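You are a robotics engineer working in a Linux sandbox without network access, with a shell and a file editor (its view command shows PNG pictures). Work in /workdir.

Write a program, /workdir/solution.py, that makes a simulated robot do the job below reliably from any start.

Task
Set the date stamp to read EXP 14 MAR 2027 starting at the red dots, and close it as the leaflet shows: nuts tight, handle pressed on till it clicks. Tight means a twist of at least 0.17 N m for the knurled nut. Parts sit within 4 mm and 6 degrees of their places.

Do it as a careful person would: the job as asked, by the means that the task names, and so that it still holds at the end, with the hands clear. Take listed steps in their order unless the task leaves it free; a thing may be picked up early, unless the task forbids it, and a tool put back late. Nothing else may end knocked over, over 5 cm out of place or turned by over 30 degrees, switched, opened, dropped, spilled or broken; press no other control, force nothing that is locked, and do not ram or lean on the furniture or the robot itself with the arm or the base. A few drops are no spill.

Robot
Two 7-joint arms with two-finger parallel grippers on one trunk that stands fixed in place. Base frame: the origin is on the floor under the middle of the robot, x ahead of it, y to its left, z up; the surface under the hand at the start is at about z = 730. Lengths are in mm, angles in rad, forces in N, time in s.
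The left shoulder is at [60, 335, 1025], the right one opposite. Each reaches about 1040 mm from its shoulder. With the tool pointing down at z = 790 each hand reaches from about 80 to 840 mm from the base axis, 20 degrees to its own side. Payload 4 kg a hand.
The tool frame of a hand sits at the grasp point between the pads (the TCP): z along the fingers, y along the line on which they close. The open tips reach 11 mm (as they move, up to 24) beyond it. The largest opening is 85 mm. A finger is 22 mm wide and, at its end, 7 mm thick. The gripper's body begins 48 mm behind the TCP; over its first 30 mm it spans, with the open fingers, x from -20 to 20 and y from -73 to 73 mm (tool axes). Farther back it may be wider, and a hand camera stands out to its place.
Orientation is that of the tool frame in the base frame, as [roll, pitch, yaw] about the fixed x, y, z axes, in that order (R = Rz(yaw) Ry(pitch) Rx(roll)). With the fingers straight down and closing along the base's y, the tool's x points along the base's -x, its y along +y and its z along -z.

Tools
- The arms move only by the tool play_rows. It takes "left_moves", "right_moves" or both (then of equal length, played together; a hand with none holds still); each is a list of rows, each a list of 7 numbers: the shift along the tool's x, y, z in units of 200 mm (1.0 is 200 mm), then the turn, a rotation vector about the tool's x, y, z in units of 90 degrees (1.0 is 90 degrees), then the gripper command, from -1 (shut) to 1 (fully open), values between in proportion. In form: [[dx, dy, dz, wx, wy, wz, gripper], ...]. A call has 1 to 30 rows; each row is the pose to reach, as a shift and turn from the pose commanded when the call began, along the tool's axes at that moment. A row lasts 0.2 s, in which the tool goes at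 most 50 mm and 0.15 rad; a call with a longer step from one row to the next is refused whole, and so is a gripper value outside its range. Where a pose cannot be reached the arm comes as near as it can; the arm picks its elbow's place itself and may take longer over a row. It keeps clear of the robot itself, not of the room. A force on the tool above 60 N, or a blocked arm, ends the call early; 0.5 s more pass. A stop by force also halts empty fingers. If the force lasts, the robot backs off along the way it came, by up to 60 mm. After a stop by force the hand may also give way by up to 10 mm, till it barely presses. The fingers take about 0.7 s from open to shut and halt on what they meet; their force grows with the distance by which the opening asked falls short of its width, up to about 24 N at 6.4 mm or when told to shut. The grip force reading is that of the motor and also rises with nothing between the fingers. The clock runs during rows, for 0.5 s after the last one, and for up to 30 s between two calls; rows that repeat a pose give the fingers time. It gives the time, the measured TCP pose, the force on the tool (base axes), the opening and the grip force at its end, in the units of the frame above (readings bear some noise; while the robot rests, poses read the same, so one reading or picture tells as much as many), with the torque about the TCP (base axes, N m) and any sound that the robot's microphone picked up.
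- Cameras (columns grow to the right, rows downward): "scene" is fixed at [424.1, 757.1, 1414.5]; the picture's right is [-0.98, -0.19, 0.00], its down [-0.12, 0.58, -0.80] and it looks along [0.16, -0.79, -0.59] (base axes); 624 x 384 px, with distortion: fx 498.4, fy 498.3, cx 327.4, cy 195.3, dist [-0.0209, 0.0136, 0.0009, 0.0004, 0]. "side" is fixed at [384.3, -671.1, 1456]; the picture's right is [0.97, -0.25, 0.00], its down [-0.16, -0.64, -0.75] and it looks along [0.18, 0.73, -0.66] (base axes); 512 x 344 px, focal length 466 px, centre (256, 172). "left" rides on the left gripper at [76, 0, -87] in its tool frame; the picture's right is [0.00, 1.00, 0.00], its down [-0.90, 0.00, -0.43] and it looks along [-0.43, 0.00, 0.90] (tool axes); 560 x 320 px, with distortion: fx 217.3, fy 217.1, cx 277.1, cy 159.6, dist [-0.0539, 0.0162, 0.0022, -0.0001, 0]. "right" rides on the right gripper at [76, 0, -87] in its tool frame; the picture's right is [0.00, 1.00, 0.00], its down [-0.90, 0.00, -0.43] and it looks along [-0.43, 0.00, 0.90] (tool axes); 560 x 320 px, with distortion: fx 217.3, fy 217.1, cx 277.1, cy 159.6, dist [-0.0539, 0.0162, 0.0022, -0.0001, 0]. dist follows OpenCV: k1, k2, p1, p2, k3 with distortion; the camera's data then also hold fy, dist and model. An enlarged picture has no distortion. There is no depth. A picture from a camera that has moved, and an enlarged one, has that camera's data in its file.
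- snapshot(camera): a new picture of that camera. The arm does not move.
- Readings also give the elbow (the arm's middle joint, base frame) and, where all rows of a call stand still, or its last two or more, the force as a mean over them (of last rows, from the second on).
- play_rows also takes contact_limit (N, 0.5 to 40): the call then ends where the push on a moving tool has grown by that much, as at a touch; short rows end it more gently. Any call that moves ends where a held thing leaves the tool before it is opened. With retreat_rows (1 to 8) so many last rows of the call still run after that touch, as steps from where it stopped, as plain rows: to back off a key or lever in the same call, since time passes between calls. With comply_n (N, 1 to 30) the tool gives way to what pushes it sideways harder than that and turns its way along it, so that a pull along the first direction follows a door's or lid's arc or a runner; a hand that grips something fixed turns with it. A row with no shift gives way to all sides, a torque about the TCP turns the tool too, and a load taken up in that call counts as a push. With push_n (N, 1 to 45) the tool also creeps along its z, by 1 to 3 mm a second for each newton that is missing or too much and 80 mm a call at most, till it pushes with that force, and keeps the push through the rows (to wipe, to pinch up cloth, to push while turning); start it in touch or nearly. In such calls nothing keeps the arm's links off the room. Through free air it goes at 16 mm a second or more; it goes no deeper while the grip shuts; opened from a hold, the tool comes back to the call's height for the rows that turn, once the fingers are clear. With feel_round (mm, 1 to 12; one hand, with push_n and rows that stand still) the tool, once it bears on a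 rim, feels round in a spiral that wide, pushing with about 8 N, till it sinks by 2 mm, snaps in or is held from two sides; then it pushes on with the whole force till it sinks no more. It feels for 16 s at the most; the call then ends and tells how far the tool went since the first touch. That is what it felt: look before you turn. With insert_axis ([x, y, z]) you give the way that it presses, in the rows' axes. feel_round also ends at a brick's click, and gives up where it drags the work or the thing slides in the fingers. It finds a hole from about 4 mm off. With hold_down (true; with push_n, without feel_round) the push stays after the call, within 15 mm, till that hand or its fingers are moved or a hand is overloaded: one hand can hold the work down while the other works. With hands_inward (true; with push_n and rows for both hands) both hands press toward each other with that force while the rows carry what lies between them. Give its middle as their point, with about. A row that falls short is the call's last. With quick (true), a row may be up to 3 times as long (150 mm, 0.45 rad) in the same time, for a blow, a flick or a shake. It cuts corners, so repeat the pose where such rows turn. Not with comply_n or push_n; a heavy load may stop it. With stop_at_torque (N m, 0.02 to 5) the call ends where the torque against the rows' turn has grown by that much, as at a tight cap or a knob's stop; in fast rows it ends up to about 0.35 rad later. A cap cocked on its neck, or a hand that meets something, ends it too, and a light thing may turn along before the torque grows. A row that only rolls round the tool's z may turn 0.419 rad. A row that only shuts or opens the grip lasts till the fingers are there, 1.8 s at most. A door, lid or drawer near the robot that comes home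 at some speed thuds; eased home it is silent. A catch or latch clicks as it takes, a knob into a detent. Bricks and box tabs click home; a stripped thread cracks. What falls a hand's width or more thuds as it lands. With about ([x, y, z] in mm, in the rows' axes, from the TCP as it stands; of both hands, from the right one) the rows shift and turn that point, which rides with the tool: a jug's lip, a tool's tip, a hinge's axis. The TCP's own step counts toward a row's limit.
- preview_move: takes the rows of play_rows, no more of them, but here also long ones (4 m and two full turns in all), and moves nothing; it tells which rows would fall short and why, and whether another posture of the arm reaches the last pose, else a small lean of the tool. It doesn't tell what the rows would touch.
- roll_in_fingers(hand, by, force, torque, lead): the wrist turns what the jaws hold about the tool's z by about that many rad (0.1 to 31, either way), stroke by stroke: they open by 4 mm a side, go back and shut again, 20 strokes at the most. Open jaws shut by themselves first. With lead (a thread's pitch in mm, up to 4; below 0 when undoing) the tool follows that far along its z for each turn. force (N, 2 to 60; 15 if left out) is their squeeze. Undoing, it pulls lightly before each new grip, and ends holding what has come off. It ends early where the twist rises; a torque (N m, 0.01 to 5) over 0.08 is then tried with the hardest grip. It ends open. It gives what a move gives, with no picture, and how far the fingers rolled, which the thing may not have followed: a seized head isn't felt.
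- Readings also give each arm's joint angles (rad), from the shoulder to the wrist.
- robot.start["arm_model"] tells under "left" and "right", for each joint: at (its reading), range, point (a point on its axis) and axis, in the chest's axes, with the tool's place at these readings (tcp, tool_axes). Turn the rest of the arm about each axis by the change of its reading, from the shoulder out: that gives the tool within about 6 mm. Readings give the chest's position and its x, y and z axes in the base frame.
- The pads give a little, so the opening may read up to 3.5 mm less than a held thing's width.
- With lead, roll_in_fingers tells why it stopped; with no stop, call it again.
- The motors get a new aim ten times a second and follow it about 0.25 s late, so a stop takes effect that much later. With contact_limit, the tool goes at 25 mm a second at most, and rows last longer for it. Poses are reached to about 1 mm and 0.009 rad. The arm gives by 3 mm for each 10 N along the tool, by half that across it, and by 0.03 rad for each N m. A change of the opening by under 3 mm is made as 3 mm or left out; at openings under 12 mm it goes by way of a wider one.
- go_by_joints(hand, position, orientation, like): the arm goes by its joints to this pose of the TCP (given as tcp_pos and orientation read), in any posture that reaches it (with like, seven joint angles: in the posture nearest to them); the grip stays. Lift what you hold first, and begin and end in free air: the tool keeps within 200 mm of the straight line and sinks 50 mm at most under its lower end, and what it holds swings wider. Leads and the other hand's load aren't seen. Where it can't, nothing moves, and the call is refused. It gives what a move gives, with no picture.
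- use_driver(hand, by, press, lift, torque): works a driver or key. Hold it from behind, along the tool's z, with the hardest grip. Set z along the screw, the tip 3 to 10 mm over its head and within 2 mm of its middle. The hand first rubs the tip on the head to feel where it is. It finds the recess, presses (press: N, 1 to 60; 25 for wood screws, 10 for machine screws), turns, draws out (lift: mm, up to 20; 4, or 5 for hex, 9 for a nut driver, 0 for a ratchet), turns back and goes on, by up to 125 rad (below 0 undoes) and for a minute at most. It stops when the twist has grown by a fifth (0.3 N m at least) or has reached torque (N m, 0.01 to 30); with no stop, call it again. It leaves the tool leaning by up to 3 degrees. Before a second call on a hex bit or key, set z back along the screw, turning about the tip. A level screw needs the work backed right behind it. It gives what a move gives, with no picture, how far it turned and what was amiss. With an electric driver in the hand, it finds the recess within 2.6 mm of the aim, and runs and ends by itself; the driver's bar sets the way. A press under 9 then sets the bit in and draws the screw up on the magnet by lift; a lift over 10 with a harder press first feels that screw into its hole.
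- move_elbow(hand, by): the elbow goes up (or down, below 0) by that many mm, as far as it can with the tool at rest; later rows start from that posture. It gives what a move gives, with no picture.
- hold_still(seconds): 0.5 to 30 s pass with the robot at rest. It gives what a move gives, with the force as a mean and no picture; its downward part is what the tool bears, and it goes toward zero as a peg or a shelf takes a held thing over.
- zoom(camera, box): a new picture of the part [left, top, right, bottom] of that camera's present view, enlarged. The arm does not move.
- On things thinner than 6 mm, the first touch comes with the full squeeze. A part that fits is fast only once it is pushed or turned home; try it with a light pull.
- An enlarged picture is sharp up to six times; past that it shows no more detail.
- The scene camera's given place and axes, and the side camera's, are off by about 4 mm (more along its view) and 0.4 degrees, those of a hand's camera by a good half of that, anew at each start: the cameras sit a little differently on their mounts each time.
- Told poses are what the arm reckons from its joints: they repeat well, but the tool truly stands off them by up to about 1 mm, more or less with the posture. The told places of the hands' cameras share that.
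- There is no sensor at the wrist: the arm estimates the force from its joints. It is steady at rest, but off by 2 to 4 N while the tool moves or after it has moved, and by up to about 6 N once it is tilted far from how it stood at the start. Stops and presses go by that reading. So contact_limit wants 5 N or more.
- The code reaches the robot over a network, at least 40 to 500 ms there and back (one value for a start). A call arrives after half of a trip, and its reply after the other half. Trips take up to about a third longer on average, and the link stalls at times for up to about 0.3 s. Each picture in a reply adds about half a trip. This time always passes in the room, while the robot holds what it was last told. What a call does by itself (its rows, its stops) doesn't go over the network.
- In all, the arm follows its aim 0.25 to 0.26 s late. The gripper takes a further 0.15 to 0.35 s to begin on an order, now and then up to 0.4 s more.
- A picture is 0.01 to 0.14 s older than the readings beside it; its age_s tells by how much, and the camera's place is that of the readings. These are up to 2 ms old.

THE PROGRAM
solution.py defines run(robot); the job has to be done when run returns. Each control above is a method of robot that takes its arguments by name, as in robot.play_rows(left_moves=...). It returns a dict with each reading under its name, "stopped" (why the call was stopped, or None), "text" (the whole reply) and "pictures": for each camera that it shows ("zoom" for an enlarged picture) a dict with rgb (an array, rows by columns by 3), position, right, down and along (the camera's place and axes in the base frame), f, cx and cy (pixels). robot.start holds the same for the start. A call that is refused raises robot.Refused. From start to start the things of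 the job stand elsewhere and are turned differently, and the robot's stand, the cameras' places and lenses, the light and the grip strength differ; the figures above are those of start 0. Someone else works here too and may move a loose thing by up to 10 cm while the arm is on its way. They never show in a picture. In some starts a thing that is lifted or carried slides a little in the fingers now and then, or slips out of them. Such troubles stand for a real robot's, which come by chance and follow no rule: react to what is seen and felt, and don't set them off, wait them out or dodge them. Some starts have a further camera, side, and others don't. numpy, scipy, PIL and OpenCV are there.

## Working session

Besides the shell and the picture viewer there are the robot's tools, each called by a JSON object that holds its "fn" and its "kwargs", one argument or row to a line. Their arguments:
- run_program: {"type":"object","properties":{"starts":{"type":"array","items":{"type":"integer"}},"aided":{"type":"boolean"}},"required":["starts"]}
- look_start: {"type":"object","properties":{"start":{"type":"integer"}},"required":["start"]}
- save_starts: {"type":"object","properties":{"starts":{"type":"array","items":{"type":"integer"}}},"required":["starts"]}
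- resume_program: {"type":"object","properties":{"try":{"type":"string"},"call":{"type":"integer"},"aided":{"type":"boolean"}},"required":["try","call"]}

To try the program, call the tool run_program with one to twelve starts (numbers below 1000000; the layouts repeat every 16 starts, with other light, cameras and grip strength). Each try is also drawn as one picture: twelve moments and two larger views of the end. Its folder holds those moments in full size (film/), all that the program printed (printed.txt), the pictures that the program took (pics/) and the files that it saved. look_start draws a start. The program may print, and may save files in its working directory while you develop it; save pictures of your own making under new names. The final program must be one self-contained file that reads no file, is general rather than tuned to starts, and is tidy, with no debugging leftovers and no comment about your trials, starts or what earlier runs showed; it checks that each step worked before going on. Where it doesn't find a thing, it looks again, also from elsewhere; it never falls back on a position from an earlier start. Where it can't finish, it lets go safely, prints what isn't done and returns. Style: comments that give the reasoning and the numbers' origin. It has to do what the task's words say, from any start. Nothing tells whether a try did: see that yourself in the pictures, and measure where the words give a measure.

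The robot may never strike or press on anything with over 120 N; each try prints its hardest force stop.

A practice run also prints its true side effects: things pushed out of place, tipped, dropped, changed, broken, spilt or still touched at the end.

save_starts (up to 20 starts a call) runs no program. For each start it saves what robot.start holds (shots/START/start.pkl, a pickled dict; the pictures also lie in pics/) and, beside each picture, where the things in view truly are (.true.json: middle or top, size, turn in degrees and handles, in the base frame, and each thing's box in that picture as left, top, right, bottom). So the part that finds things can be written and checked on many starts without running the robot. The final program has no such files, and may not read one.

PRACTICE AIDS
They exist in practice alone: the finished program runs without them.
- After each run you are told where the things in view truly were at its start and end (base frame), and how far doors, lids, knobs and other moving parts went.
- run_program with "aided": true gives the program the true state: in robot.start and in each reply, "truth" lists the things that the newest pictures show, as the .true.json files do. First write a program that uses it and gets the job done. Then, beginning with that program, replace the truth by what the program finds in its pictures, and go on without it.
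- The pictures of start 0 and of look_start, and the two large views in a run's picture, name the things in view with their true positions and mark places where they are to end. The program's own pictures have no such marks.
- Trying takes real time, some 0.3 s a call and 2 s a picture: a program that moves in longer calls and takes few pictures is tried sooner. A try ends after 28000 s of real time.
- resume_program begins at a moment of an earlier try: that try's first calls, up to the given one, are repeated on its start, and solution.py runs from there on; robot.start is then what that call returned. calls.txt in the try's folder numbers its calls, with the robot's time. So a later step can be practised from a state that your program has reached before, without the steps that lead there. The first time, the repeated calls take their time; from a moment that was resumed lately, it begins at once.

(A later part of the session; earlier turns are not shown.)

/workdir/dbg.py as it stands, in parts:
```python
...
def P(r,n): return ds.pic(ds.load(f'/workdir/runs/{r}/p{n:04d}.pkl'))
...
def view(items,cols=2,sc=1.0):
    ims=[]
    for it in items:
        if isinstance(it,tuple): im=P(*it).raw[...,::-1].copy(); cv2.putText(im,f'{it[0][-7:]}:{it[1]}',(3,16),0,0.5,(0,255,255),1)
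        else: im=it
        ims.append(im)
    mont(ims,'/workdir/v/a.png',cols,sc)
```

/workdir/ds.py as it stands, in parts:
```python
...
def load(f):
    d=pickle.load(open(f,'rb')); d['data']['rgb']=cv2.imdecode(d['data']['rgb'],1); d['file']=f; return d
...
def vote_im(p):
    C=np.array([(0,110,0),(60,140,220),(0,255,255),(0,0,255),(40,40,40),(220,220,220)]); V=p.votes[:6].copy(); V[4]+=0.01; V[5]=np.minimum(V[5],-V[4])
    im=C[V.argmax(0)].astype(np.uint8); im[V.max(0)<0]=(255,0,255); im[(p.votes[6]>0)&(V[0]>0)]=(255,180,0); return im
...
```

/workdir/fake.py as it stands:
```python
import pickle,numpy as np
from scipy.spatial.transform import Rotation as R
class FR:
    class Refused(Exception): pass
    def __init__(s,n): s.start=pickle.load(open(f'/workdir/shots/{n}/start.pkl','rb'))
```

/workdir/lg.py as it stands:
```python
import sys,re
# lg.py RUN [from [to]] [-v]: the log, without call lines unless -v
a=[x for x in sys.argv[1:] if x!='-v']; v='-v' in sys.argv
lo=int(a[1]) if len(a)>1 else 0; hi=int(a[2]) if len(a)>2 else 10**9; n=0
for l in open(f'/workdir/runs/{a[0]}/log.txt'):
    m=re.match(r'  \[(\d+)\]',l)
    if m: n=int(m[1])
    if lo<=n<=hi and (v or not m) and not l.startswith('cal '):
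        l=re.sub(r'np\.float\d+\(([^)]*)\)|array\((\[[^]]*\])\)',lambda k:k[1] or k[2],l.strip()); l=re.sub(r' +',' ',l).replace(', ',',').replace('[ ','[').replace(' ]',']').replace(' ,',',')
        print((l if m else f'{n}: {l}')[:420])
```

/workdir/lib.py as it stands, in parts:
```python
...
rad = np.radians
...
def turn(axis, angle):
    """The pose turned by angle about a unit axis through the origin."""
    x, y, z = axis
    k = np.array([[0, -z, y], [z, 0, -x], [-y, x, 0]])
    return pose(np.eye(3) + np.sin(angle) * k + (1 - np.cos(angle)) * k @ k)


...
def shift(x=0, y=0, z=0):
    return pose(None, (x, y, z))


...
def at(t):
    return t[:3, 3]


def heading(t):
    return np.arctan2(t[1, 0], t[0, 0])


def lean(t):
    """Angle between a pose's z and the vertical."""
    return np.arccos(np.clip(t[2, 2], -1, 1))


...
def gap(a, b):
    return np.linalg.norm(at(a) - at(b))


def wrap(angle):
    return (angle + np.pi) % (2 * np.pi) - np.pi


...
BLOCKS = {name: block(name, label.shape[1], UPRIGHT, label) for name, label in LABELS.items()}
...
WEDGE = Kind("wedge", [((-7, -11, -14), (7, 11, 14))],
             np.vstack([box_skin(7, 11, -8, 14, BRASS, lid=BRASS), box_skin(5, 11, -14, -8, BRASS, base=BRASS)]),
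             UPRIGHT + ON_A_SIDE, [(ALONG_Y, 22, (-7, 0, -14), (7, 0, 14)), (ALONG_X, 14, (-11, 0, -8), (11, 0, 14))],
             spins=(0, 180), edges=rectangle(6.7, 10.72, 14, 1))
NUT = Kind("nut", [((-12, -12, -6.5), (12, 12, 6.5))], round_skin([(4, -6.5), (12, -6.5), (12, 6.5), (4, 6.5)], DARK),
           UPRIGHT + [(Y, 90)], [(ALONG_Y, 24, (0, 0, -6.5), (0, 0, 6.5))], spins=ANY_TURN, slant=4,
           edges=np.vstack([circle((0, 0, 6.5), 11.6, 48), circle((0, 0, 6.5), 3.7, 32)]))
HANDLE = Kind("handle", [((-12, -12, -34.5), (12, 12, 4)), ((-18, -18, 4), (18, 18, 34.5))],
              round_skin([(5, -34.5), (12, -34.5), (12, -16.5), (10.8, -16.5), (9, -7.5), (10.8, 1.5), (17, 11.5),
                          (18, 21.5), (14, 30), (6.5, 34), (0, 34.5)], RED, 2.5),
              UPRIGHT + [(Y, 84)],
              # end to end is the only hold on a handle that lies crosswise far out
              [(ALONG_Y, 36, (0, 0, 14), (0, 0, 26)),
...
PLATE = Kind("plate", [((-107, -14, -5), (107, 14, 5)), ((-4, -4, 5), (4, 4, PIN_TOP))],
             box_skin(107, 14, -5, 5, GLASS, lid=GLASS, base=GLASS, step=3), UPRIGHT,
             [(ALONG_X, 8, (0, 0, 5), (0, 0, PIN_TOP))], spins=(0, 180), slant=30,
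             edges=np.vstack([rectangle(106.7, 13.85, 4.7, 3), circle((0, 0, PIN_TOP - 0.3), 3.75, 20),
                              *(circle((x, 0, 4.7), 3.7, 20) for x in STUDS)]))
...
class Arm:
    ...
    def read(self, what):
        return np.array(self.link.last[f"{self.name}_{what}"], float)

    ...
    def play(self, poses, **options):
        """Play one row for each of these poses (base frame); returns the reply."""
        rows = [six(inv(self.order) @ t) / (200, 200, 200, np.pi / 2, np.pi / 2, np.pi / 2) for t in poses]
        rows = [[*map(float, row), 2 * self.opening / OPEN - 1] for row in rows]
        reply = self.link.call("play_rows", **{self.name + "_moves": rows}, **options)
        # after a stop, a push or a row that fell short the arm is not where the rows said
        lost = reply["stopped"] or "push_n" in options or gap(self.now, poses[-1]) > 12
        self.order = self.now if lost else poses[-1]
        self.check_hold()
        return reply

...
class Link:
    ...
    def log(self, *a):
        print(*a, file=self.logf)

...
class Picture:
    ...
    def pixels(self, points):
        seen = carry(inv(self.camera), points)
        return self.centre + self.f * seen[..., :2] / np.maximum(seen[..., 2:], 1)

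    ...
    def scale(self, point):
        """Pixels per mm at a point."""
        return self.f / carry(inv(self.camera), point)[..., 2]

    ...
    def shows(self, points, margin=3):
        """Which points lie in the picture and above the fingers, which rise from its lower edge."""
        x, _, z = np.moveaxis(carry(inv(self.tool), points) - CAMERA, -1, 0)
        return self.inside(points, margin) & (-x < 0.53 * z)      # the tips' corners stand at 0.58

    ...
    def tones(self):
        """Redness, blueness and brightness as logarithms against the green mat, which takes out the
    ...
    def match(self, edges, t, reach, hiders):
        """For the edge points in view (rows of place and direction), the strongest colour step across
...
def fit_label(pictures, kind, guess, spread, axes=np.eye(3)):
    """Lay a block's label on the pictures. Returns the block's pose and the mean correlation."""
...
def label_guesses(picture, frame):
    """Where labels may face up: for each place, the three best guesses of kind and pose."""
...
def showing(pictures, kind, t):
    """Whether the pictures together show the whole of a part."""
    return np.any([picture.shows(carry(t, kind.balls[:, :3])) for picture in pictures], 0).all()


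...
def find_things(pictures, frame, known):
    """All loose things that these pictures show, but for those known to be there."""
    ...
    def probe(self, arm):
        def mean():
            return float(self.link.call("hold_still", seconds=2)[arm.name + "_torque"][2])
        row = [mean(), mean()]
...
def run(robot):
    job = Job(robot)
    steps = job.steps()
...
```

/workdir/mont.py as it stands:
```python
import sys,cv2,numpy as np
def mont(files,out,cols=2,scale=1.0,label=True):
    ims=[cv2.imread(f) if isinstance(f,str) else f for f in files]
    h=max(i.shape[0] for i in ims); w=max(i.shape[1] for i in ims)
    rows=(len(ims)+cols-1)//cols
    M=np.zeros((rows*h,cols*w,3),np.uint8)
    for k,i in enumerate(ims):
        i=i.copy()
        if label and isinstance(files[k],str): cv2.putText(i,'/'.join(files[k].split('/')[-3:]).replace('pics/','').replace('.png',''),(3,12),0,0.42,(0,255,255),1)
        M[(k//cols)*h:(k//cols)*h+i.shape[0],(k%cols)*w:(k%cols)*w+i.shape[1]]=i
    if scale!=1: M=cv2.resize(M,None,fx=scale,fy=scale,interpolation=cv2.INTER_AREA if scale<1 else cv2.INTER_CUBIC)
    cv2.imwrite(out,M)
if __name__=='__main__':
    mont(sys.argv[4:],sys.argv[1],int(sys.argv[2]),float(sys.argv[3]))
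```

```bash
cd /workdir && cat > t22.py <<'E'
from dbg import *
import time,sys,re,json,pickle
NM={'expiry':'EXP','march':'MAR','may':'MAY','zero':'0','one':'1','two':'2','three':'3','four':'4','five':'5','seven':'7','wedge':'wedge','nut':'nut','handle':'handle','plate':'plate'}
def name(t): return ([NM[n] for n in NM if n in t['name'].split()]+[None])[0]
def truth(n):
    T={}
    for cam in ('scene','side','left','right'):
        for t in json.load(open(f'/workdir/shots/{n%16}/pics/000_{cam}.true.json'))['things']: T[(t['name'],tuple(t['centre']))]=t
    return [t for t in T.values() if name(t)]
def surveys(r):
    """lists of picture numbers for each 'stock' line"""
    out=[];cur=[]
    for l in open(f'/workdir/runs/{r}/log.txt'):
        m=re.match(r'  \[(\d+)\] picture',l)
        if m: cur.append(int(m[1]))
        elif l.startswith('stock'): out.append(cur); cur=[]
        elif not l.startswith('  ['): cur=[]
    return out
def frame(r): return pickle.load(open(f'/workdir/runs/{r}/ck00.pkl','rb'))['frame']
def check(r,pics):
    F=frame(r); S=[P(r,n) for n in pics]; t0=time.time()
    TH=find_things(S,F,[]); T=truth(int(r.split('start')[1])); ok=[]; bad=[]
    for th in TH:
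        t=min(T,key=lambda t:np.linalg.norm(at(th.pose)[:2]-t['centre'][:2])); d=at(th.pose)-t['centre']
        if th.kind is PLATE: d[2]+=8
        dy=np.degrees(wrap(heading(th.pose)-rad(t['yaw']))); 
        if th.kind in(PLATE,WEDGE): dy=(dy+90)%180-90
        if th.kind in(NUT,HANDLE): dy=0
        good=name(t)==th.kind.name and np.linalg.norm(d)<8 and abs(dy)<5 and abs(np.degrees(lean(th.pose))-t['tilt'])<3
        if good or np.linalg.norm(d)<20: t['seen']=1
        if good: ok.append(th)
        elif th.kind.name not in('3','5','MAY'): bad.append(f"{th.kind.name}{at(th.pose).round().astype(int).tolist()}/{np.degrees(lean(th.pose)):.0f}:{th.match:.2f}"+(f"~{name(t)}{d.round().astype(int).tolist()}{dy:.0f}" if np.linalg.norm(d)<40 else ''))
    low=lambda f:' '.join(f'{t.kind.name}:{t.match:.2f}' for t in sorted([t for t in ok if f(t)],key=lambda t:t.match)[:2])
    print(r[4:],len(S),f'{time.time()-t0:.0f}s',low(lambda t:t.kind.label is not None),low(lambda t:t.kind.label is None),'MISS',*[name(t) for t in T if 'seen' not in t],'| BAD',*bad,flush=True)
if __name__=='__main__':
    for r in sys.argv[1:]: check(r,surveys(r)[0])
E
cat > all22.sh <<'E'
R=$(cd runs; for r in 018_* 019_* 02[0-9]_*; do [ -f $r/ck00.pkl ] && echo $r; done)
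echo $R | tr ' ' '\n' | grep -E "${1:-.}" | OMP_NUM_THREADS=1 OPENBLAS_NUM_THREADS=1 xargs -P2 -n3 python3 t22.py
E
sh all22.sh
python3 - <<'E'
from t22 import *
r='019_start18'; F=frame(r); 
for n in surveys(r)[0]:
    p=P(r,n); t=shift(507,66,759)@turn(Z,rad(164))
    if p.shows(at(t)): print('MAR',n,p.scale(at(t)).round(2),showing([p],BLOCKS['MAR'],t),fit_label([p],BLOCKS['MAR'],t,(1,1,0,0,0,.07))[1],[g[0][0].name for g in label_guesses(p,F) if gap(g[0][1],t)<15])
for r,t in (('019_start25',shift(728,-126,756)@turn(Z,rad(-178))),('019_start27',shift(878,-80,756)@turn(Z,rad(-84)))):
  for n in surveys(r)[0]:
    p=P(r,n)
    if p.shows(at(t)): print(r,n,p.scale(at(t)).round(2),showing([p],WEDGE,t),p.pixels(at(t)).round())
E
```

```text
start3 15 8s 2:0.97 1:0.98 wedge:0.51 plate:0.80 MISS | BAD nut[268, -64, 743]/90:0.26~1[-14, -5, -15]0 nut[375, 327, 749]/0:0.31
start0 15 8s 3:0.96 MAY:0.97 wedge:0.52 nut:0.58 MISS | BAD 0[495, 251, 747]/0:0.98~0[-2, 3, -11]1 nut[902, 363, 737]/0:0.44
start4 15 7s 4:0.97 5:0.97 handle:0.46 wedge:0.52 MISS plate | BAD nut[374, 325, 748]/0:0.26 nut[239, -63, 736]/0:0.22 plate[494, 136, 747]/0:0.82
start12 14 7s 2:0.96 EXP:0.97 handle:0.55 nut:0.77 MISS | BAD wedge[836, -100, 756]/0:0.34~wedge[2, 0, 0]16 nut[288, 10, 737]/0:0.80 nut[262, -3, 737]/0:0.94
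start2 15 8s 4:0.96 3:0.97 handle:0.41 nut:0.62 MISS | BAD 2[724, 313, 760]/0:0.91~2[4, -24, 15]1 wedge[495, -219, 745]/0:0.65~wedge[-1, 0, -11]-1 tipped block[719, 339, 742]/90:0.24~2[-1, 2, -3]179
start8 15 10s EXP:0.96 2:0.97 wedge:0.49 nut:0.71 MISS | BAD tipped block[701, -367, 739]/90:0.41~4[-1, 1, 2]35
start16 15 8s 3:0.95 MAY:0.96 wedge:0.57 nut:0.66 MISS | BAD nut[898, 362, 737]/0:0.41
start19 15 8s 2:0.98 1:0.98 wedge:0.54 plate:0.80 MISS | BAD nut[268, -66, 744]/90:0.30~1[-14, -7, -14]0
start17 15 7s EXP:0.98 2:0.98 wedge:0.44 nut:0.45 MISS | BAD
start21 14 6s 3:0.95 EXP:0.95 handle:0.40 nut:0.67 MISS | BAD 2[496, -310, 747]/0:0.94~2[-2, 0, -11]-0 wedge[495, -265, 745]/0:0.69~wedge[-2, 1, -11]-1
start22 15 13s 3:0.96 1:0.97 handle:0.50 nut:0.56 MISS wedge | BAD
start18 15 14s 3:0.92 4:0.93 handle:0.39 wedge:0.53 MISS MAR 2 | BAD
start24 15 7s EXP:0.98 MAY:0.98 wedge:0.56 nut:0.72 MISS | BAD tipped block[702, -368, 737]/90:0.60~4[0, 0, 0]35
start27 15 7s 2:0.98 EXP:0.98 nut:0.52 nut:0.67 MISS wedge | BAD nut[217, 1, 737]/0:0.99
start28 15 7s 2:0.98 4:0.98 handle:0.55 plate:0.78 MISS EXP | BAD EXP[713, -145, 759]/0:0.98 wedge[836, -100, 757]/0:0.36~wedge[2, 0, 1]13 nut[263, -1, 737]/0:0.96
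start25 15 11s 3:0.96 2:0.97 nut:0.61 nut:0.72 MISS wedge | BAD
start29 14 11s 1:0.93 4:0.93 wedge:0.54 nut:0.72 MISS MAR MAY | BAD
start26 15 12s 3:0.98 MAR:0.98 wedge:0.39 nut:0.65 MISS | BAD nut[458, -20, 737]/0:0.74
MAR 48 1.37 True 0.9568465 []
MAR 58 1.33 True 0.94099915 []
019_start25 43 1.28 True [191. 252.]
019_start25 45 1.36 True [185.  82.]
019_start25 51 1.33 True [393. 141.]
019_start25 57 1.28 False [540. 229.]
019_start27 44 1.32 True [415. 192.]
019_start27 46 1.33 True [272. 107.]
019_start27 50 1.39 False [517.  27.]
```

```bash
cd /workdir && cat >> dbg.py <<'E'
def crop(p,point,mm=45,px=200,im=None):
    im=p.raw[...,::-1] if im is None else im
    c=p.pixels(np.array(point,float)).astype(int); h=int(mm*p.scale(np.array(point,float)))
    return cv2.resize(cv2.copyMakeBorder(np.ascontiguousarray(im),h,h,h,h,0)[c[1]:c[1]+2*h,c[0]:c[0]+2*h],(px,px),interpolation=cv2.INTER_CUBIC)
E
python3 - <<'E'
from t22 import *
L=[('019_start18',48,(507,66,765)),('019_start25',43,(728,-126,756)),('019_start25',51,(728,-126,756)),('019_start27',44,(878,-80,756))]
r='019_start22'; L+=[(r,n,(640,-204,756)) for n in surveys(r)[0] if P(r,n).shows(np.array((640,-204,756.)),40)][:1]
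r='019_start26'; L+=[(r,n,(458,-20,737)) for n in surveys(r)[0] if P(r,n).shows(np.array((458,-20,737.)),30)][:1]
ims=[crop(P(r,n),pt) for r,n,pt in L]+[crop(P(r,n),pt,im=ds.vote_im(P(r,n))) for r,n,pt in L]
view(ims,6)
for r,n,pt in L[1:5]:
    p=P(r,n); q=p.pixels(np.array(pt)+(0,0,14.)).astype(int); print(r,n,p.tones[q[1],q[0]],p.raw[q[1],q[0]])
E
```

```text
019_start25 43 [ 0.47 -0.83  0.25] [218 156  53]
019_start25 51 [0.14 0.2  0.81] [255 255 255]
019_start27 44 [ 0.48 -0.8   0.03] [157 118  42]
019_start22 45 [ 0.46 -0.79  0.52] [233 181  65]
```

View /workdir/v/a.png

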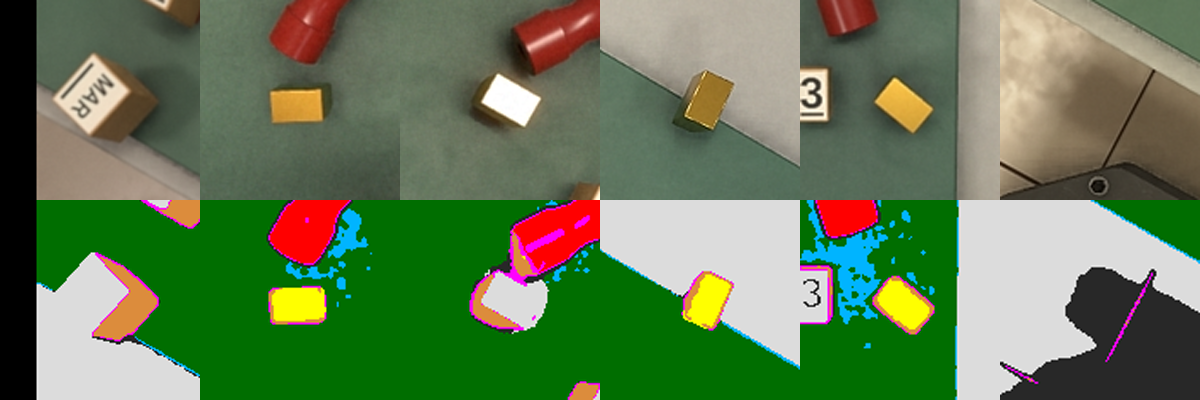

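```bash
cd /workdir && echo 17; python3 lg.py 019_start17 | grep -n -B9 MISSED | cut -c1-200; echo 24;  python3 lg.py 019_start24 | awk '/done 9 /,/done 10 /' | cut -c1-230; echo 19; python3 lg.py 019_start19 | awk '/done 8 /,/done 9 /' | cut -c1-200
```

```text
17
107-319: == done 9 at call 319
108-321: stock plate[791,77,748]/0:0.92
109-321: pick plate left [791. 76.5 747.8] [787.3 76.5 781.5] [0. 10.] 24.0 [0. 3.6 33.7] 1.0
110-324: seen ([-0.41,0.29,0.],-0.05,0.78)
111-327: seen ([0.2,0.05,0.],0.0,0.73)
112-333: held ([0.24,0.02,-0.],[0.,0.,-0.34],0.67)
113-334: local [-0.29 2.66 0.] 0.91
114-338: seat [-0.11 0.39 0.1] [0. 0. 0.]
115-341: check None
116:341: MISSED the plate does not sit in its place
24
410: == done 9 at call 410
412: stock nut[726,178,748]/0:0.55 plate[790,-26,747]/0:0.94
412: pick plate right [790.1 -26. 746.7] [782.1 -26. 781.7] [0. 20.] 24.0 [0. 8. 35.1] 0.9
415: seen ([0.01,-0.69,0.],-0.1,0.7)
418: seen ([-0.21,-0.28,0.],-0.04,0.67)
423: held None
423: MISSED the plate has slid in the fingers
423: put [594.4 94.4 746.7] [-45. 20.]
425: held ([-0.3,-0.11,-0.],[0.,0.,0.4],0.42)
430: stock 5[565,10,758]/0:0.96
430: MISSED the plate is not where it was
438: stock 5[565,10,758]/0:0.99 nut[727,180,748]/0:0.68 plate[594,94,747]/0:0.81
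440: stock 5[566,10,758]/0:0.96
440: MISSED the plate is not where it was
448: stock 5[565,10,758]/0:0.99 nut[727,180,748]/0:0.70 plate[594,94,747]/0:0.81
480: stock 5[564,9,758]/0:0.97 3[644,-266,758]/0:0.98 MAY[554,-191,758]/0:0.98 handle[757,-256,757]/84:0.85 nut[727,179,748]/0:0.65 nut[781,259,748]/0:0.66 nut[456,-110,736]/0:0.47 plate[594,94,747]/0:0.69
482: stock 5[565,10,758]/0:0.96
482: MISSED the plate is not where it was
490: stock 5[565,9,758]/0:0.99 nut[727,180,748]/0:0.68 plate[594,94,747]/0:0.81
522: stock 5[564,9,758]/0:0.97 3[644,-266,758]/0:0.98 MAY[554,-191,758]/0:0.98 handle[757,-255,757]/84:0.85 nut[727,179,748]/0:0.64 nut[781,259,748]/0:0.67 plate[594,94,747]/0:0.69
553: stock 3[645,-266,758]/0:0.98 MAY[554,-191,758]/0:0.98 5[565,9,758]/0:0.99 handle[757,-255,757]/84:0.84 nut[727,179,748]/0:0.76 nut[781,259,748]/0:0.73 plate[594,94,747]/0:0.76
555: stock 5[564,10,758]/0:0.96 nut[727,180,748]/0:0.70 plate[594,94,747]/0:0.97
555: pick plate right [593.5 94.3 746.7] [593.5 94.3 780.7] [-45. 0.] 24.0 [-0. -0. 34.] 1.0
558: seen ([0.22,-0.72,0.],0.12,0.8)
561: seen ([-0.24,-0.76,0.],0.01,0.72)
566: held ([0.09,1.36,0.],[0.,-0.,-0.18],0.78)
567: local [-0.02 -0.66 0.] 0.84
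571: seat [0.2 -0.12 10.5] [0. 0. 0.]
574: seat [0.1 -0.02 0.4] [1.2 0. 0.]
577: check ([-0.54,-0.11,0.],0.71)
577: == done 10 at call 577
19
273: == done 8 at call 273
275: stock wedge[640,-82,758]/0:0.94
275: pick wedge right [639.8 -81.9 757.5] [636.7 -77.3 784.] [-56. 0.] 38.0 [5.5 0. 26.5] 0.57
278: seen ([0.86,-1.25,0.],1.66,0.82)
281: seen ([1.05,-0.91,0.],-0.56,0.99)
287: held ([0.69,0.,-0.],[0.,0.,0.],1.0)
288: local [0.6 -0.49 -0.] 0.7
293: seat [0.81 0.47 12.6] [0 0 0]
296: seat [0.71 0.07 12.4] [0. 0.5 0.]
299: seat [0.7 0.37 12.3] [0. -0.5 0.]
302: seat [0.5 0.16 12.4] [1.5 0. 0.]
305: seat [0.51 0.67 8.7] [-1.5 0. 0.]
308: seat [1.21 0.47 12.3] [0. 1.2 0.]
312: seat [0. -0.13 12.3] [0. -1.2 0.]
313: MISSED the wedge does not go into its place
314: put [455.7 -115.4 757.5] [0. 0.]
316: held ([0.29,0.,-0.],[0.,0.,0.],1.0)
321: stock wedge[453,-116,758]/0:0.95
321: pick wedge right [453.4 -115.5 757.5] [447.9 -115.6 784.] [0. 0.] 38.0 [5.5 0. 26.5] 0.57
323: seen ([2.13,-0.03,0.],-0.3,1.0)
326: seen ([0.85,-0.22,0.],0.4,0.81)
331: held ([-0.19,-0.,-0.],[0.,0.,0.],0.95)
332: local [-0.44 -0.7 -0.] 0.8
337: seat [-0.78 0.67 0.3] [0 0 0]
341: check ([1.02,0.04,-1.08],1.0)
341: == done 9 at call 341
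```

```bash
cd /workdir && python3 - <<'E'
from t22 import *
view([('019_start17',341),('019_start24',423),('019_start24',430),('019_start24',440),('019_start19',275),('019_start19',288)],2,1.0)
E
ls runs/019_start17/p034* runs/019_start24/p042* runs/019_start24/p043[01]*
```

```text
runs/019_start17/p0341.pkl
runs/019_start17/p0343.pkl
runs/019_start17/p0345.pkl
runs/019_start17/p0347.pkl
runs/019_start17/p0349.pkl
runs/019_start24/p0420.pkl
runs/019_start24/p0423.pkl
runs/019_start24/p0425.pkl
runs/019_start24/p0430.pkl
```

View /workdir/v/a.png

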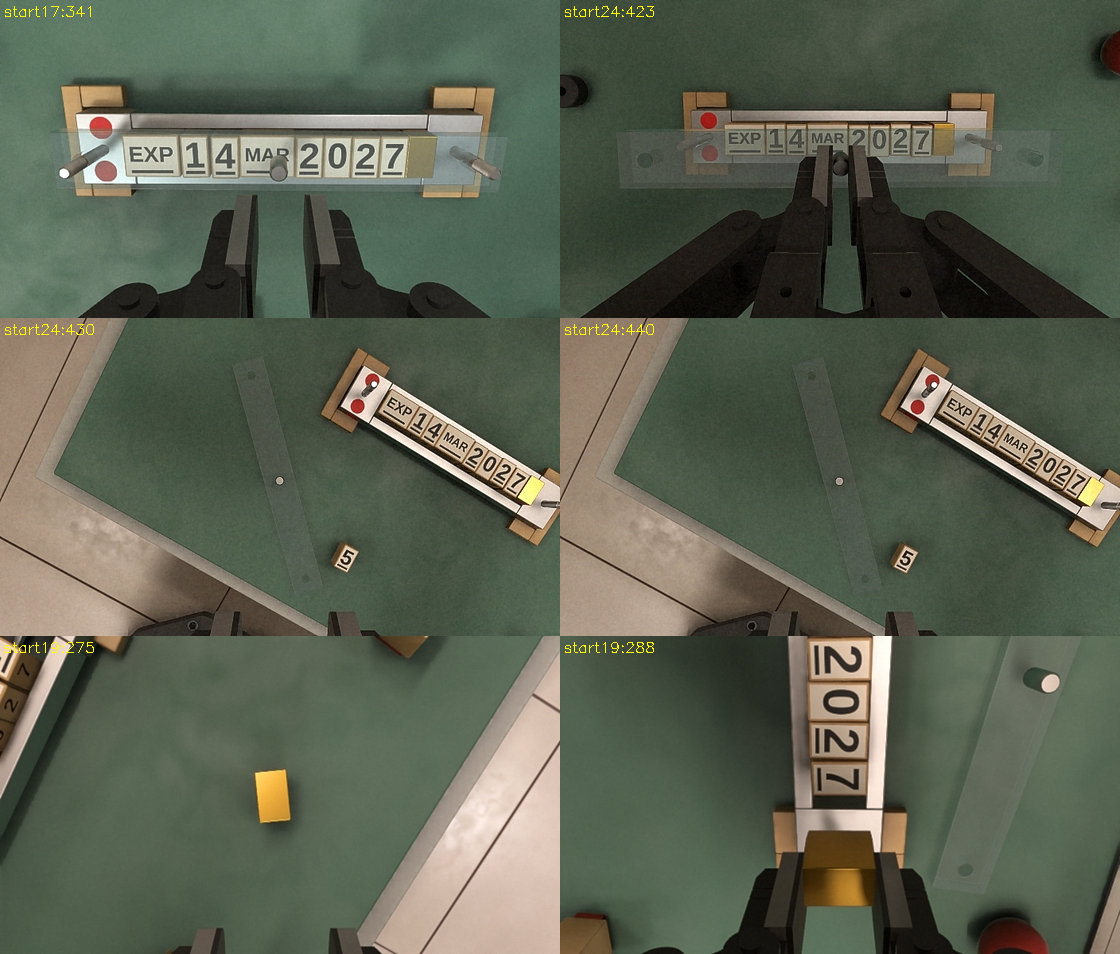

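```bash
cd /workdir && for s in 16 17 18 19 21 22 24 25 26 27 28 29; do python3 - $s <<'E'
import sys,re,subprocess,numpy as np
L=subprocess.run(['python3','lg.py',f'019_start{sys.argv[1]}'],capture_output=True,text=True).stdout.split('\n')
fr=[re.findall(r'frame (\w)\w+ \[([^]]*)\] \S+ (\d\.\d\d)\d* \[([^]]*)\]',l) for l in L if ' frame ' in l]
seat=[float(re.findall(r'seat \[([^]]*)\]',l)[0].split()[2]) for l in L if ' seat ' in l]
print(sys.argv[1],*[f"{f[0][0]} z{f[0][1].split()[2]} q{f[0][2]} m{f[0][3].split()[2]}" for f in fr],'seats',*[f'{s:.1f}' for s in seat])
E
done; for s in 16 19 22 24; do echo "--$s"; python3 lg.py 019_start$s | grep -E "rolled|probe|pressed|over " | cut -c1-170; done;  python3 lg.py 019_start16 | grep -m1 keys
```

```text
16 r z760.93 q0.86 m-0.55 l z760.43 q0.86 m-3.41 seats 0.4 0.3 0.3 0.4 0.8 1.0 1.6 0.5 0.7 10.5 10.4 0.2 6.7 6.0 1.4
17 l z761.58 q0.87 m-4.98 r z760.83 q0.86 m-2.53 seats 0.3 0.9 0.5 0.7 0.5 0.7 0.7 0.8 13.6 13.8 13.8 13.6 0.7 0.1
18 l z760.7 q0.85 m-1.87 r z761.22 q0.84 m0.37 seats 0.5 0.4 0.7
19 r z759.2 q0.84 m-0.41 l z761.55 q0.91 m0.38 seats 0.3 -1.2 0.5 -1.7 0.5 0.5 0.4 0.4 12.6 12.4 12.3 12.4 8.7 12.3 12.3 0.3 10.5 10.1 10.3 3.2 0.5 16.5 6.6 6.1 16.1 1.3
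21 r z761.89 q0.85 m0.67 l z760.72 q0.86 m-4.18 seats 0.7 0.5 0.3 0.5 0.6 0.5 0.5
22 l z761.51 q0.88 m-0.99 r z761.23 q0.89 m4.37 seats 0.7 0.6 0.5 0.6 0.3 0.6 0.3 0.8 13.7 13.6 12.4 13.5 0.5 0.3 6.3 6.1 1.9
24 l z761.72 q0.83 m1.71 r z759.66 q0.89 m-3.89 seats 0.9 1.8 0.2 0.4 0.3 -0.0 0.1 0.2 13.6 13.3 0.4 10.5 0.4 6.2 6.0 1.9
25 l z760.25 q0.82 m1.46 r z761.41 q0.85 m0.19 seats 0.4 0.4 0.6 0.3 0.4 0.4 0.5 0.3
26 r z760.84 q0.89 m-0.25 l z760.08 q0.82 m-2.14 seats -0.7
27 l z761.01 q0.84 m0.02 r z760.93 q0.89 m-0.09 seats 0.5 0.3 0.3 0.5 0.3 0.3 0.5 0.1
28 r z761.02 q0.89 m-4.99 l z760.88 q0.93 m-2.97 seats 0.4 0.5 0.3 0.6 0.3 0.6 0.3
29 r z761.41 q0.83 m1.91 l z760.2 q0.84 m-1.65 seats 0.7
--16
458: over left (-94.0,0,30.5) 0
461: keys ['stopped','text','clock','fingers rolled','strokes','pictures']
461: rolled -94.0 12.566 2.0
463: keys ['stopped','text','clock','fingers rolled','strokes','pictures']
463: rolled -94.0 12.566 4.0
465: keys ['stopped','text','clock','fingers rolled','strokes','pictures']
465: rolled -94.0 6.283 5.0
513: over right (94.0,0,30.5) 0
516: keys ['stopped','text','clock','fingers rolled','strokes','pictures']
516: rolled 94.0 12.566 2.0
518: keys ['stopped','text','clock','fingers rolled','strokes','pictures']
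518: rolled 94.0 12.566 4.0
520: keys ['stopped','text','clock','fingers rolled','strokes','pictures']
520: rolled 94.0 6.283 5.0
523: over right (94.0,0,30.5) 0
526: keys ['stopped','text','clock','fingers rolled','strokes','pictures']
526: rolled 94.0 6.161 5.98 the twist at the wrist rose to the torque asked for
528: keys ['stopped','text','clock','fingers rolled','strokes','pictures']
528: rolled 94.0 0.035 5.99 the twist at the wrist rose to the torque asked for
532: over left (-94.0,0,30.5) 0
535: keys ['stopped','text','clock','fingers rolled','strokes','pictures']
535: rolled -94.0 3.665 5.58 the twist at the wrist rose to the torque asked for
537: keys ['stopped','text','clock','fingers rolled','strokes','pictures']
537: rolled -94.0 0.035 5.59 the twist at the wrist rose to the torque asked for
541: over right (94.0,0,30.5) 0
544: keys ['stopped','text','clock','fingers rolled','strokes','pictures']
544: rolled 94.0 0.035 5.99 the twist at the wrist rose to the torque asked for
545: keys ['stopped','text','clock','fingers rolled','strokes','pictures']
545: rolled 94.0 0.0 5.99 the twist at the wrist rose to the torque asked for
561: probe -0.05 -0.05 0.11 0.31 0.25 0.18 0.23 -0.04 -0.11
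565: over left (-94.0,0,30.5) 0
568: keys ['stopped','text','clock','fingers rolled','strokes','pictures']
568: rolled -94.0 0.035 5.59 the twist at the wrist rose to the torque asked for
570: keys ['stopped','text','clock','fingers rolled','strokes','pictures']
570: rolled -94.0 0.035 5.6 the twist at the wrist rose to the torque asked for
586: probe 0.04 0.04 -0.03 0.03 -0.06 -0.05 0.21 0.07 -0.01
647: over left (0,0,95.5) 2
651: pressed 15 -0.0
652: pressed 25 -0.7
--19
400: over right (-94.0,0,30.5) 0
403: keys ['stopped','text','clock','fingers rolled','strokes','pictures']
403: rolled -94.0 12.566 2.0
405: keys ['stopped','text','clock','fingers rolled','strokes','pictures']
405: rolled -94.0 12.566 4.0
407: keys ['stopped','text','clock','fingers rolled','strokes','pictures']
407: rolled -94.0 6.283 5.0
433: over left (94.0,0,30.5) 0
436: keys ['stopped','text','clock','fingers rolled','strokes','pictures']
436: rolled 94.0 12.566 2.0
438: keys ['stopped','text','clock','fingers rolled','strokes','pictures']
438: rolled 94.0 12.566 4.0
440: keys ['stopped','text','clock','fingers rolled','strokes','pictures']
440: rolled 94.0 6.283 5.0
443: over left (94.0,0,30.5) 0
446: keys ['stopped','text','clock','fingers rolled','strokes','pictures']
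446: rolled 94.0 6.336 6.01 the twist at the wrist rose to the torque asked for
448: keys ['stopped','text','clock','fingers rolled','strokes','pictures']
448: rolled 94.0 0.035 6.01 the twist at the wrist rose to the torque asked for
451: over left (-94.0,0,30.5) 0
454: keys ['stopped','text','clock','fingers rolled','strokes','pictures']
454: rolled -94.0 3.718 5.59 the twist at the wrist rose to the torque asked for
456: keys ['stopped','text','clock','fingers rolled','strokes','pictures']
456: rolled -94.0 0.035 5.6 the twist at the wrist rose to the torque asked for
459: over left (94.0,0,30.5) 0
462: keys ['stopped','text','clock','fingers rolled','strokes','pictures']
462: rolled 94.0 0.017 6.02 the twist at the wrist rose to the torque asked for
464: keys ['stopped','text','clock','fingers rolled','strokes','pictures']
464: rolled 94.0 0.017 6.02 the twist at the wrist rose to the torque asked for
480: probe -0.31 -0.31 -0.19 -0.02 -0.11 -0.1 -0.19 -0.18 -0.34
483: over left (-94.0,0,30.5) 0
486: keys ['stopped','text','clock','fingers rolled','strokes','pictures']
486: rolled -94.0 0.035 5.6 the twist at the wrist rose to the torque asked for
487: keys ['stopped','text','clock','fingers rolled','strokes','pictures']
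487: rolled -94.0 0.035 5.61 the twist at the wrist rose to the torque asked for
503: probe -0.3 -0.3 -0.31 -0.24 -0.19 -0.26 -0.22 -0.19 -0.33
548: over left (0,0,95.5) 0
552: pressed 15 -0.3
553: pressed 25 -1.2
--22
359: over left (-94.0,0,30.5) 0
362: keys ['stopped','text','clock','fingers rolled','strokes','pictures']
362: rolled -94.0 12.566 2.0
364: keys ['stopped','text','clock','fingers rolled','strokes','pictures']
364: rolled -94.0 12.566 4.0
365: keys ['stopped','text','clock','fingers rolled','strokes','pictures']
365: rolled -94.0 6.283 5.0
389: over right (94.0,0,30.5) 0
392: keys ['stopped','text','clock','fingers rolled','strokes','pictures']
392: rolled 94.0 12.566 2.0
394: keys ['stopped','text','clock','fingers rolled','strokes','pictures']
394: rolled 94.0 12.566 4.0
396: keys ['stopped','text','clock','fingers rolled','strokes','pictures']
396: rolled 94.0 6.283 5.0
399: over right (94.0,0,30.5) 0
402: keys ['stopped','text','clock','fingers rolled','strokes','pictures']
402: rolled 94.0 6.615 6.05 the twist at the wrist rose to the torque asked for
404: keys ['stopped','text','clock','fingers rolled','strokes','pictures']
404: rolled 94.0 0.035 6.06 the twist at the wrist rose to the torque asked for
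408: over left (-94.0,0,30.5) 0
411: keys ['stopped','text','clock','fingers rolled','strokes','pictures']
411: rolled -94.0 3.159 5.5 the twist at the wrist rose to the torque asked for
412: keys ['stopped','text','clock','fingers rolled','strokes','pictures']
412: rolled -94.0 0.035 5.51 the twist at the wrist rose to the torque asked for
416: over right (94.0,0,30.5) 0
419: keys ['stopped','text','clock','fingers rolled','strokes','pictures']
419: rolled 94.0 0.035 6.06 the twist at the wrist rose to the torque asked for
421: keys ['stopped','text','clock','fingers rolled','strokes','pictures']
421: rolled 94.0 0.017 6.07 the twist at the wrist rose to the torque asked for
437: probe -0.04 -0.03 -0.08 0.45 0.27 0.29 0.19 0.15 -0.02
441: over left (-94.0,0,30.5) 0
444: keys ['stopped','text','clock','fingers rolled','strokes','pictures']
444: rolled -94.0 0.262 5.55 the twist at the wrist rose to the torque asked for
445: keys ['stopped','text','clock','fingers rolled','strokes','pictures']
445: rolled -94.0 0.035 5.56 the twist at the wrist rose to the torque asked for
461: probe 0.0 0.0 0.0 -0.08 -0.01 0.04 0.04 0.07 -0.03
523: over left (0,0,95.5) 0
527: pressed 15 1.0
528: pressed 25 -0.1
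--24
600: over left (-94.0,0,30.5) 0
603: keys ['stopped','text','clock','fingers rolled','strokes','pictures']
603: rolled -94.0 12.566 2.0
605: keys ['stopped','text','clock','fingers rolled','strokes','pictures']
605: rolled -94.0 12.566 4.0
607: keys ['stopped','text','clock','fingers rolled','strokes','pictures']
607: rolled -94.0 6.283 5.0
649: over right (94.0,0,30.5) 0
652: keys ['stopped','text','clock','fingers rolled','strokes','pictures']
652: rolled 94.0 12.566 2.0
653: keys ['stopped','text','clock','fingers rolled','strokes','pictures']
653: rolled 94.0 12.566 4.0
655: keys ['stopped','text','clock','fingers rolled','strokes','pictures']
655: rolled 94.0 6.283 5.0
658: over right (94.0,0,30.5) 0
661: keys ['stopped','text','clock','fingers rolled','strokes','pictures']
661: rolled 94.0 6.336 6.01 the twist at the wrist rose to the torque asked for
663: keys ['stopped','text','clock','fingers rolled','strokes','pictures']
663: rolled 94.0 0.035 6.01 the twist at the wrist rose to the torque asked for
667: over left (-94.0,0,30.5) 0
670: keys ['stopped','text','clock','fingers rolled','strokes','pictures']
670: rolled -94.0 3.368 5.54 the twist at the wrist rose to the torque asked for
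672: keys ['stopped','text','clock','fingers rolled','strokes','pictures']
672: rolled -94.0 0.017 5.54 the twist at the wrist rose to the torque asked for
676: over right (94.0,0,30.5) 0
679: keys ['stopped','text','clock','fingers rolled','strokes','pictures']
679: rolled 94.0 0.017 6.02 the twist at the wrist rose to the torque asked for
680: keys ['stopped','text','clock','fingers rolled','strokes','pictures']
680: rolled 94.0 0.035 6.02 the twist at the wrist rose to the torque asked for
696: probe 0.13 0.11 0.02 0.42 0.19 0.37 0.21 0.05 0.18
700: over left (-94.0,0,30.5) 0
703: keys ['stopped','text','clock','fingers rolled','strokes','pictures']
703: rolled -94.0 0.035 5.54 the twist at the wrist rose to the torque asked for
705: keys ['stopped','text','clock','fingers rolled','strokes','pictures']
705: rolled -94.0 0.035 5.55 the twist at the wrist rose to the torque asked for
721: probe 0.09 0.09 0.09 0.17 0.23 0.18 0.17 0.17 0.04
786: over right (0,0,95.5) 2
790: pressed 15 0.3
791: pressed 25 -0.7
461: keys ['stopped','text','clock','fingers rolled','strokes','pictures']Exception ignored on flushing sys.stdout:
BrokenPipeError: [Errno 32] Broken pipe
```

```bash
cd /workdir && python3 lg.py 019_start22 420 462 -v | grep -v -E "keys|picture" | sed -E 's/\{[^}]*\}//; s/play_rows/pr/; s/hold_still/hs/' | cut -c1-150; sed -n '410,413p;444,446p' runs/019_start22/calls.txt | cut -c1-200
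```

```text
[420] 1148.7 pr right  p[695.5,-21.2,815.8] F[0.4,1.3,-0.3] T[-0.11,-0.06,-0.08] w36.7 g0.0
[421] 1161.0 roll_in_fingers right  p[695.2,-19.8,815.8] F[0.7,-0.7,-1.4] T[-0.01,0.07,-0.03] w36.0 g0.0 the twist at the wrist rose to the torque ask
421: rolled 94.0 0.017 6.07 the twist at the wrist rose to the torque asked for
[422] 1163.8 hs right  p[695.2,-19.8,815.8] F[0.6,-0.9,-1.4] T[0.04,0.06,-0.04] w36.0 g0.1
[423] 1166.6 hs right  p[695.2,-19.8,815.8] F[0.6,-0.8,-1.5] T[0.02,0.06,-0.03] w36.0 g0.0
[424] 1168.2 pr right p[695.2,-19.9,815.9] F[0.5,-0.8,-0.8] T[-0.15,0.08,-0.1] w24.1 g35.7
[425] 1171.2 hs right  p[695.3,-19.9,815.9] F[0.6,-1.4,-0.6] T[-0.15,0.07,-0.08] w24.1 g35.4
[426] 1172.3 pr right p[695.2,-19.8,815.8] F[0.7,-1.6,-1.4] T[0.11,0.0,0.57] w24.5 g36.0
[427] 1175.1 hs right  p[695.2,-19.8,815.8] F[1.0,-0.8,-1.4] T[-0.05,-0.07,0.45] w24.5 g35.9
[428] 1176.2 pr right p[695.2,-19.9,815.8] F[1.1,-1.5,-0.7] T[0.13,0.12,0.45] w24.5 g35.4
[429] 1179.0 hs right  p[695.2,-19.9,815.8] F[0.8,-1.6,-1.0] T[0.34,0.08,0.27] w24.5 g35.4
[430] 1180.0 pr right p[695.1,-20.0,815.8] F[1.3,-0.9,-0.2] T[-0.03,0.07,0.33] w24.8 g35.7
[431] 1182.9 hs right  p[695.1,-20.0,815.7] F[1.4,-0.5,-0.3] T[-0.17,0.02,0.29] w24.8 g35.6
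[432] 1183.9 pr right p[695.1,-20.0,815.7] F[1.6,-0.9,-0.2] T[0.05,0.07,0.37] w24.8 g35.9
[433] 1186.7 hs right  p[695.1,-20.0,815.7] F[1.5,-1.1,0.1] T[-0.13,0.15,0.19] w24.8 g35.8
[434] 1187.7 pr right p[695.0,-20.1,815.7] F[0.4,-0.8,-0.1] T[0.04,-0.01,0.28] w24.8 g35.6
[435] 1190.5 hs right  p[695.0,-20.1,815.7] F[0.4,-0.5,0.0] T[-0.17,0.02,0.15] w24.8 g35.8
[436] 1192.0 pr right p[695.0,-20.1,815.6] F[0.3,-0.6,0.0] T[0.05,0.01,-0.03] w36.0 g0.1
[437] 1194.9 hs right  p[695.0,-20.1,815.7] F[0.3,-0.6,-0.1] T[0.06,-0.01,-0.02] w36.0 g0.0
437: probe -0.04 -0.03 -0.08 0.45 0.27 0.29 0.19 0.15 -0.02
[438] 1196.2 pr right p[695.6,-20.4,841.6] F[0.6,-0.7,-1.2] T[0.02,0.01,-0.08] w36.0 g0.1
[439] 1198.0 pr left p[369.7,400.4,1169.8] F[0.4,0.0,1.6] T[-0.03,-0.13,-0.12] w32.6 g0.1
[440] 1202.0 go_by_joints right p[369.5,-399.9,1170.0] F[1.9,0.1,-0.2] T[-0.02,0.08,-0.13] w36.0 g0.0
[441] 1205.6 go_by_joints left p[693.8,167.9,839.9] F[-1.0,0.7,1.8] T[-0.1,-0.39,-0.1] w32.6 g0.2
441: over left (-94.0,0,30.5) 0
442: local [2.06 -0.31 -0.] 0.67
[443] 1208.1 pr left  p[695.7,168.5,816.1] F[-0.2,-0.2,3.0] T[0.09,-0.21,-0.03] w32.6 g0.1
[444] 1221.7 roll_in_fingers left  p[695.8,168.2,816.6] F[-0.1,0.5,1.4] T[-0.06,-0.16,-0.04] w38.1 g0.1 the twist at the wrist rose to the torque aske
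444: rolled -94.0 0.262 5.55 the twist at the wrist rose to the torque asked for
[445] 1234.1 roll_in_fingers left  p[695.7,168.3,816.6] F[0.7,0.1,1.1] T[0.05,-0.23,0.0] w36.0 g0.0 the twist at the wrist rose to the torque asked fo
445: rolled -94.0 0.035 5.56 the twist at the wrist rose to the torque asked for
[446] 1236.9 hs right  p[370.0,-399.8,1169.8] F[1.5,0.6,0.0] T[-0.08,0.05,-0.14] w36.0 g0.1
[447] 1239.8 hs right  p[370.0,-399.8,1169.8] F[1.5,0.5,0.1] T[-0.06,0.04,-0.14] w36.0 g0.1
[448] 1241.4 pr left p[695.7,168.3,816.7] F[0.7,0.1,1.3] T[0.05,-0.22,0.01] w23.5 g35.7
[449] 1244.2 hs right  p[370.0,-399.8,1169.8] F[1.7,0.7,-0.1] T[-0.07,0.07,-0.12] w36.0 g0.0
[450] 1245.1 pr left p[695.9,168.4,816.7] F[0.6,0.5,1.0] T[-0.02,-0.06,0.08] w23.5 g36.2
[451] 1247.9 hs right  p[370.0,-399.7,1169.8] F[1.7,0.6,0.1] T[-0.07,0.08,-0.14] w36.0 g0.0
[452] 1248.9 pr left p[696.0,168.4,816.7] F[0.3,0.0,0.6] T[-0.01,-0.09,0.12] w24.1 g36.1
[453] 1251.8 hs right  p[370.0,-399.8,1169.8] F[1.6,0.7,0.1] T[-0.08,0.05,-0.13] w36.0 g0.1
[454] 1252.8 pr left p[696.0,168.5,816.7] F[-0.2,0.1,0.5] T[-0.05,-0.16,0.16] w24.1 g35.9
[455] 1255.6 hs right  p[370.0,-399.8,1169.8] F[1.7,0.6,-0.1] T[-0.07,0.07,-0.14] w36.0 g0.1
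[456] 1256.7 pr left p[696.0,168.5,816.7] F[-0.2,1.1,0.0] T[-0.15,-0.19,0.18] w24.1 g35.8
[457] 1259.4 hs right  p[370.0,-399.8,1169.8] F[1.6,0.3,0.0] T[-0.02,0.06,-0.14] w36.0 g0.0
[458] 1260.5 pr left p[696.1,168.5,816.7] F[-0.6,0.6,0.9] T[-0.02,-0.22,0.28] w24.1 g35.8
[459] 1263.3 hs right  p[370.0,-399.8,1169.8] F[1.5,0.3,0.0] T[-0.03,0.05,-0.14] w36.0 g0.0
[460] 1264.9 pr left p[696.1,168.5,816.6] F[-0.6,0.5,0.8] T[-0.03,-0.23,-0.04] w36.0 g0.0
[461] 1267.7 hs right  p[370.0,-399.8,1169.8] F[1.6,0.4,0.0] T[-0.03,0.06,-0.14] w36.0 g0.1
461: probe 0.0 0.0 0.0 -0.08 -0.01 0.04 0.04 0.07 -0.03
[462] 1269.0 pr left p[695.7,168.7,841.7] F[0.5,0.1,-0.6] T[-0.05,0.04,-0.1] w36.0 g0.0
462: == done 15 at call 462
410 1078.2 s play_rows
411 1109.2 s roll_in_fingers
412 1121.4 s roll_in_fingers
413 1122.8 s play_rows
444 1221.7 s roll_in_fingers
445 1234.1 s roll_in_fingers
446 1236.9 s hold_still
```

```bash
cd /workdir && python3 - <<'E'
import re
for s in (16,19,22,24):
    L=open(f'runs/019_start{s}/log.txt').read().split('\n')
    for i,l in enumerate(L):
        if l.startswith('probe'):
            rows=[m for m in (re.search(r'play_rows (\w+) .*T\[\S+ \S+ (\S+)\] w(\S+) g(\S+)',x) for x in L[i-16:i]) if m]
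            print(s,rows[0][1],rows[0][4],*[f'{m[2]}/{m[3]}' for m in rows])
L=open(f'runs/019_start22/log.txt').read().split('\n')
print([l for l in L if l.startswith('  [445]') or l.startswith('  [444]')or l.startswith('  [411]')])
E
cat expc.py | head -30; sed -n 1,25p exp3.py
```

```text
16 right 34.6 0.05/23.9 0.47/24.3 0.41/24.3 0.4/24.9 0.24/24.9 0.18/24.9 -0.1/35.9
16 left 34.5 0.0/23.6 0.21/23.9 0.12/23.9 0.11/23.9 0.41/23.9 0.32/23.9 -0.01/35.9
19 left 37.5 -0.39/24.1 0.2/24.4 0.07/24.4 0.14/24.8 -0.03/24.8 -0.01/24.8 -0.32/36.0
19 left 38.0 -0.3/23.7 -0.06/23.7 -0.05/23.7 -0.07/23.7 -0.06/24.1 -0.05/24.1 -0.32/36.0
22 right 35.7 -0.1/24.1 0.57/24.5 0.45/24.5 0.33/24.8 0.37/24.8 0.28/24.8 -0.03/36.0
22 left 35.7 0.01/23.5 0.08/23.5 0.12/24.1 0.16/24.1 0.18/24.1 0.28/24.1 -0.04/36.0
24 right 33.9 0.17/24.8 0.51/24.8 0.33/24.8 0.4/24.8 0.34/24.8 0.27/24.8 0.17/36.3
24 left 33.7 0.08/23.8 0.29/23.8 0.37/24.1 0.32/24.1 0.32/24.1 0.22/24.1 0.04/36.0
["  [411] 1109.2 roll_in_fingers left {'by': 12.566370614359172, 'torque': 0.3, 'lead': 1.0} p[695.6, 168.1, 815.4] F[-1.1, -0.2, 1.0] T[0.0, -0.32, -0.07] w36.0 g0.0 the twist at the wrist rose to the torque asked for fingers rolled: 3.159 strokes: 4 stopped: the twist at the wrist rose to the torque asked for", "  [444] 1221.7 roll_in_fingers left {'by': 12.566370614359172, 'torque': 0.3, 'lead': 1.0} p[695.8, 168.2, 816.6] F[-0.1, 0.5, 1.4] T[-0.06, -0.16, -0.04] w38.1 g0.1 the twist at the wrist rose to the torque asked for fingers rolled: 0.262 strokes: 2 stopped: the twist at the wrist rose to the torque asked for", "  [445] 1234.1 roll_in_fingers left {'by': 12.566370614359172, 'torque': 0.3, 'lead': 1.0} p[695.7, 168.3, 816.6] F[0.7, 0.1, 1.1] T[0.05, -0.23, 0.0] w36.0 g0.0 the twist at the wrist rose to the torque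 asked for fingers rolled: 0.035 strokes: 2 stopped: the twist at the wrist rose to the torque asked for"]
import os,pickle
FR={0:(695,25,-90),1:(695,75,-90),2:(695,25,-90),3:(575,45,0),4:(575,45,0),5:(695,-25,-90),6:(695,75,-90),7:(695,-25,-90),8:(695,-25,-90),9:(695,75,-90),10:(695,25,-90),11:(575,45,0),12:(625,-5,0),13:(695,-125,-90),14:(695,75,-90),15:(695,25,-90)}
class E:
    def __init__(s,robot,st=5):
        fx,fy,fyaw=FR[st%16]; s.F=shift(fx,fy,760)@turn(Z,rad(fyaw)); s.robot=robot
        if 'arm_model' not in robot.start:
            s0=pickle.load(open(f'/workdir/shots/{st}/start.pkl','rb')); robot.start['arm_model']=s0['arm_model']; robot.start['pictures']=s0['pictures']
        s.L=Link(robot); s.arms=[Arm(s.L,'left'),Arm(s.L,'right')]; s.cur=None
        s.T=pickle.load(open(f'/workdir/runs/011_start{st}/truth.pkl','rb'))
    def get(s,name,k=0):
        t=[t for t in s.T if name in t['name']][k]
        return shift(*t['centre'][:2],t['foot_top_z'][1])@turn(Z,rad(t['yaw']))
    def park(s,a):
        if a.now[2,3]<930: a.slide((0,0,900-a.now[2,3]),40)
        t=shift(370,a.side*400,1170)@aimed(180+a.side*10,0); a.swing(t,a.posture(t))
    def use(s,a):
        if s.cur and s.cur is not a: s.park(s.cur)
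        s.cur=a
    def go(s,a,t):
        s.use(a); q=a.posture(t); a.swing(t,q)
    def snap(s,a,P,span=100): a.picture(P,span)
def run(robot):
    b=Bench(robot); b.find_frame(); b.survey_board()
    import pickle; pickle.dump((b.frame,[a.mount for a in b.arms],[(t.kind.name,t.kind.half,t.pose) for t in b.things]),open('state.pkl','wb'))
```

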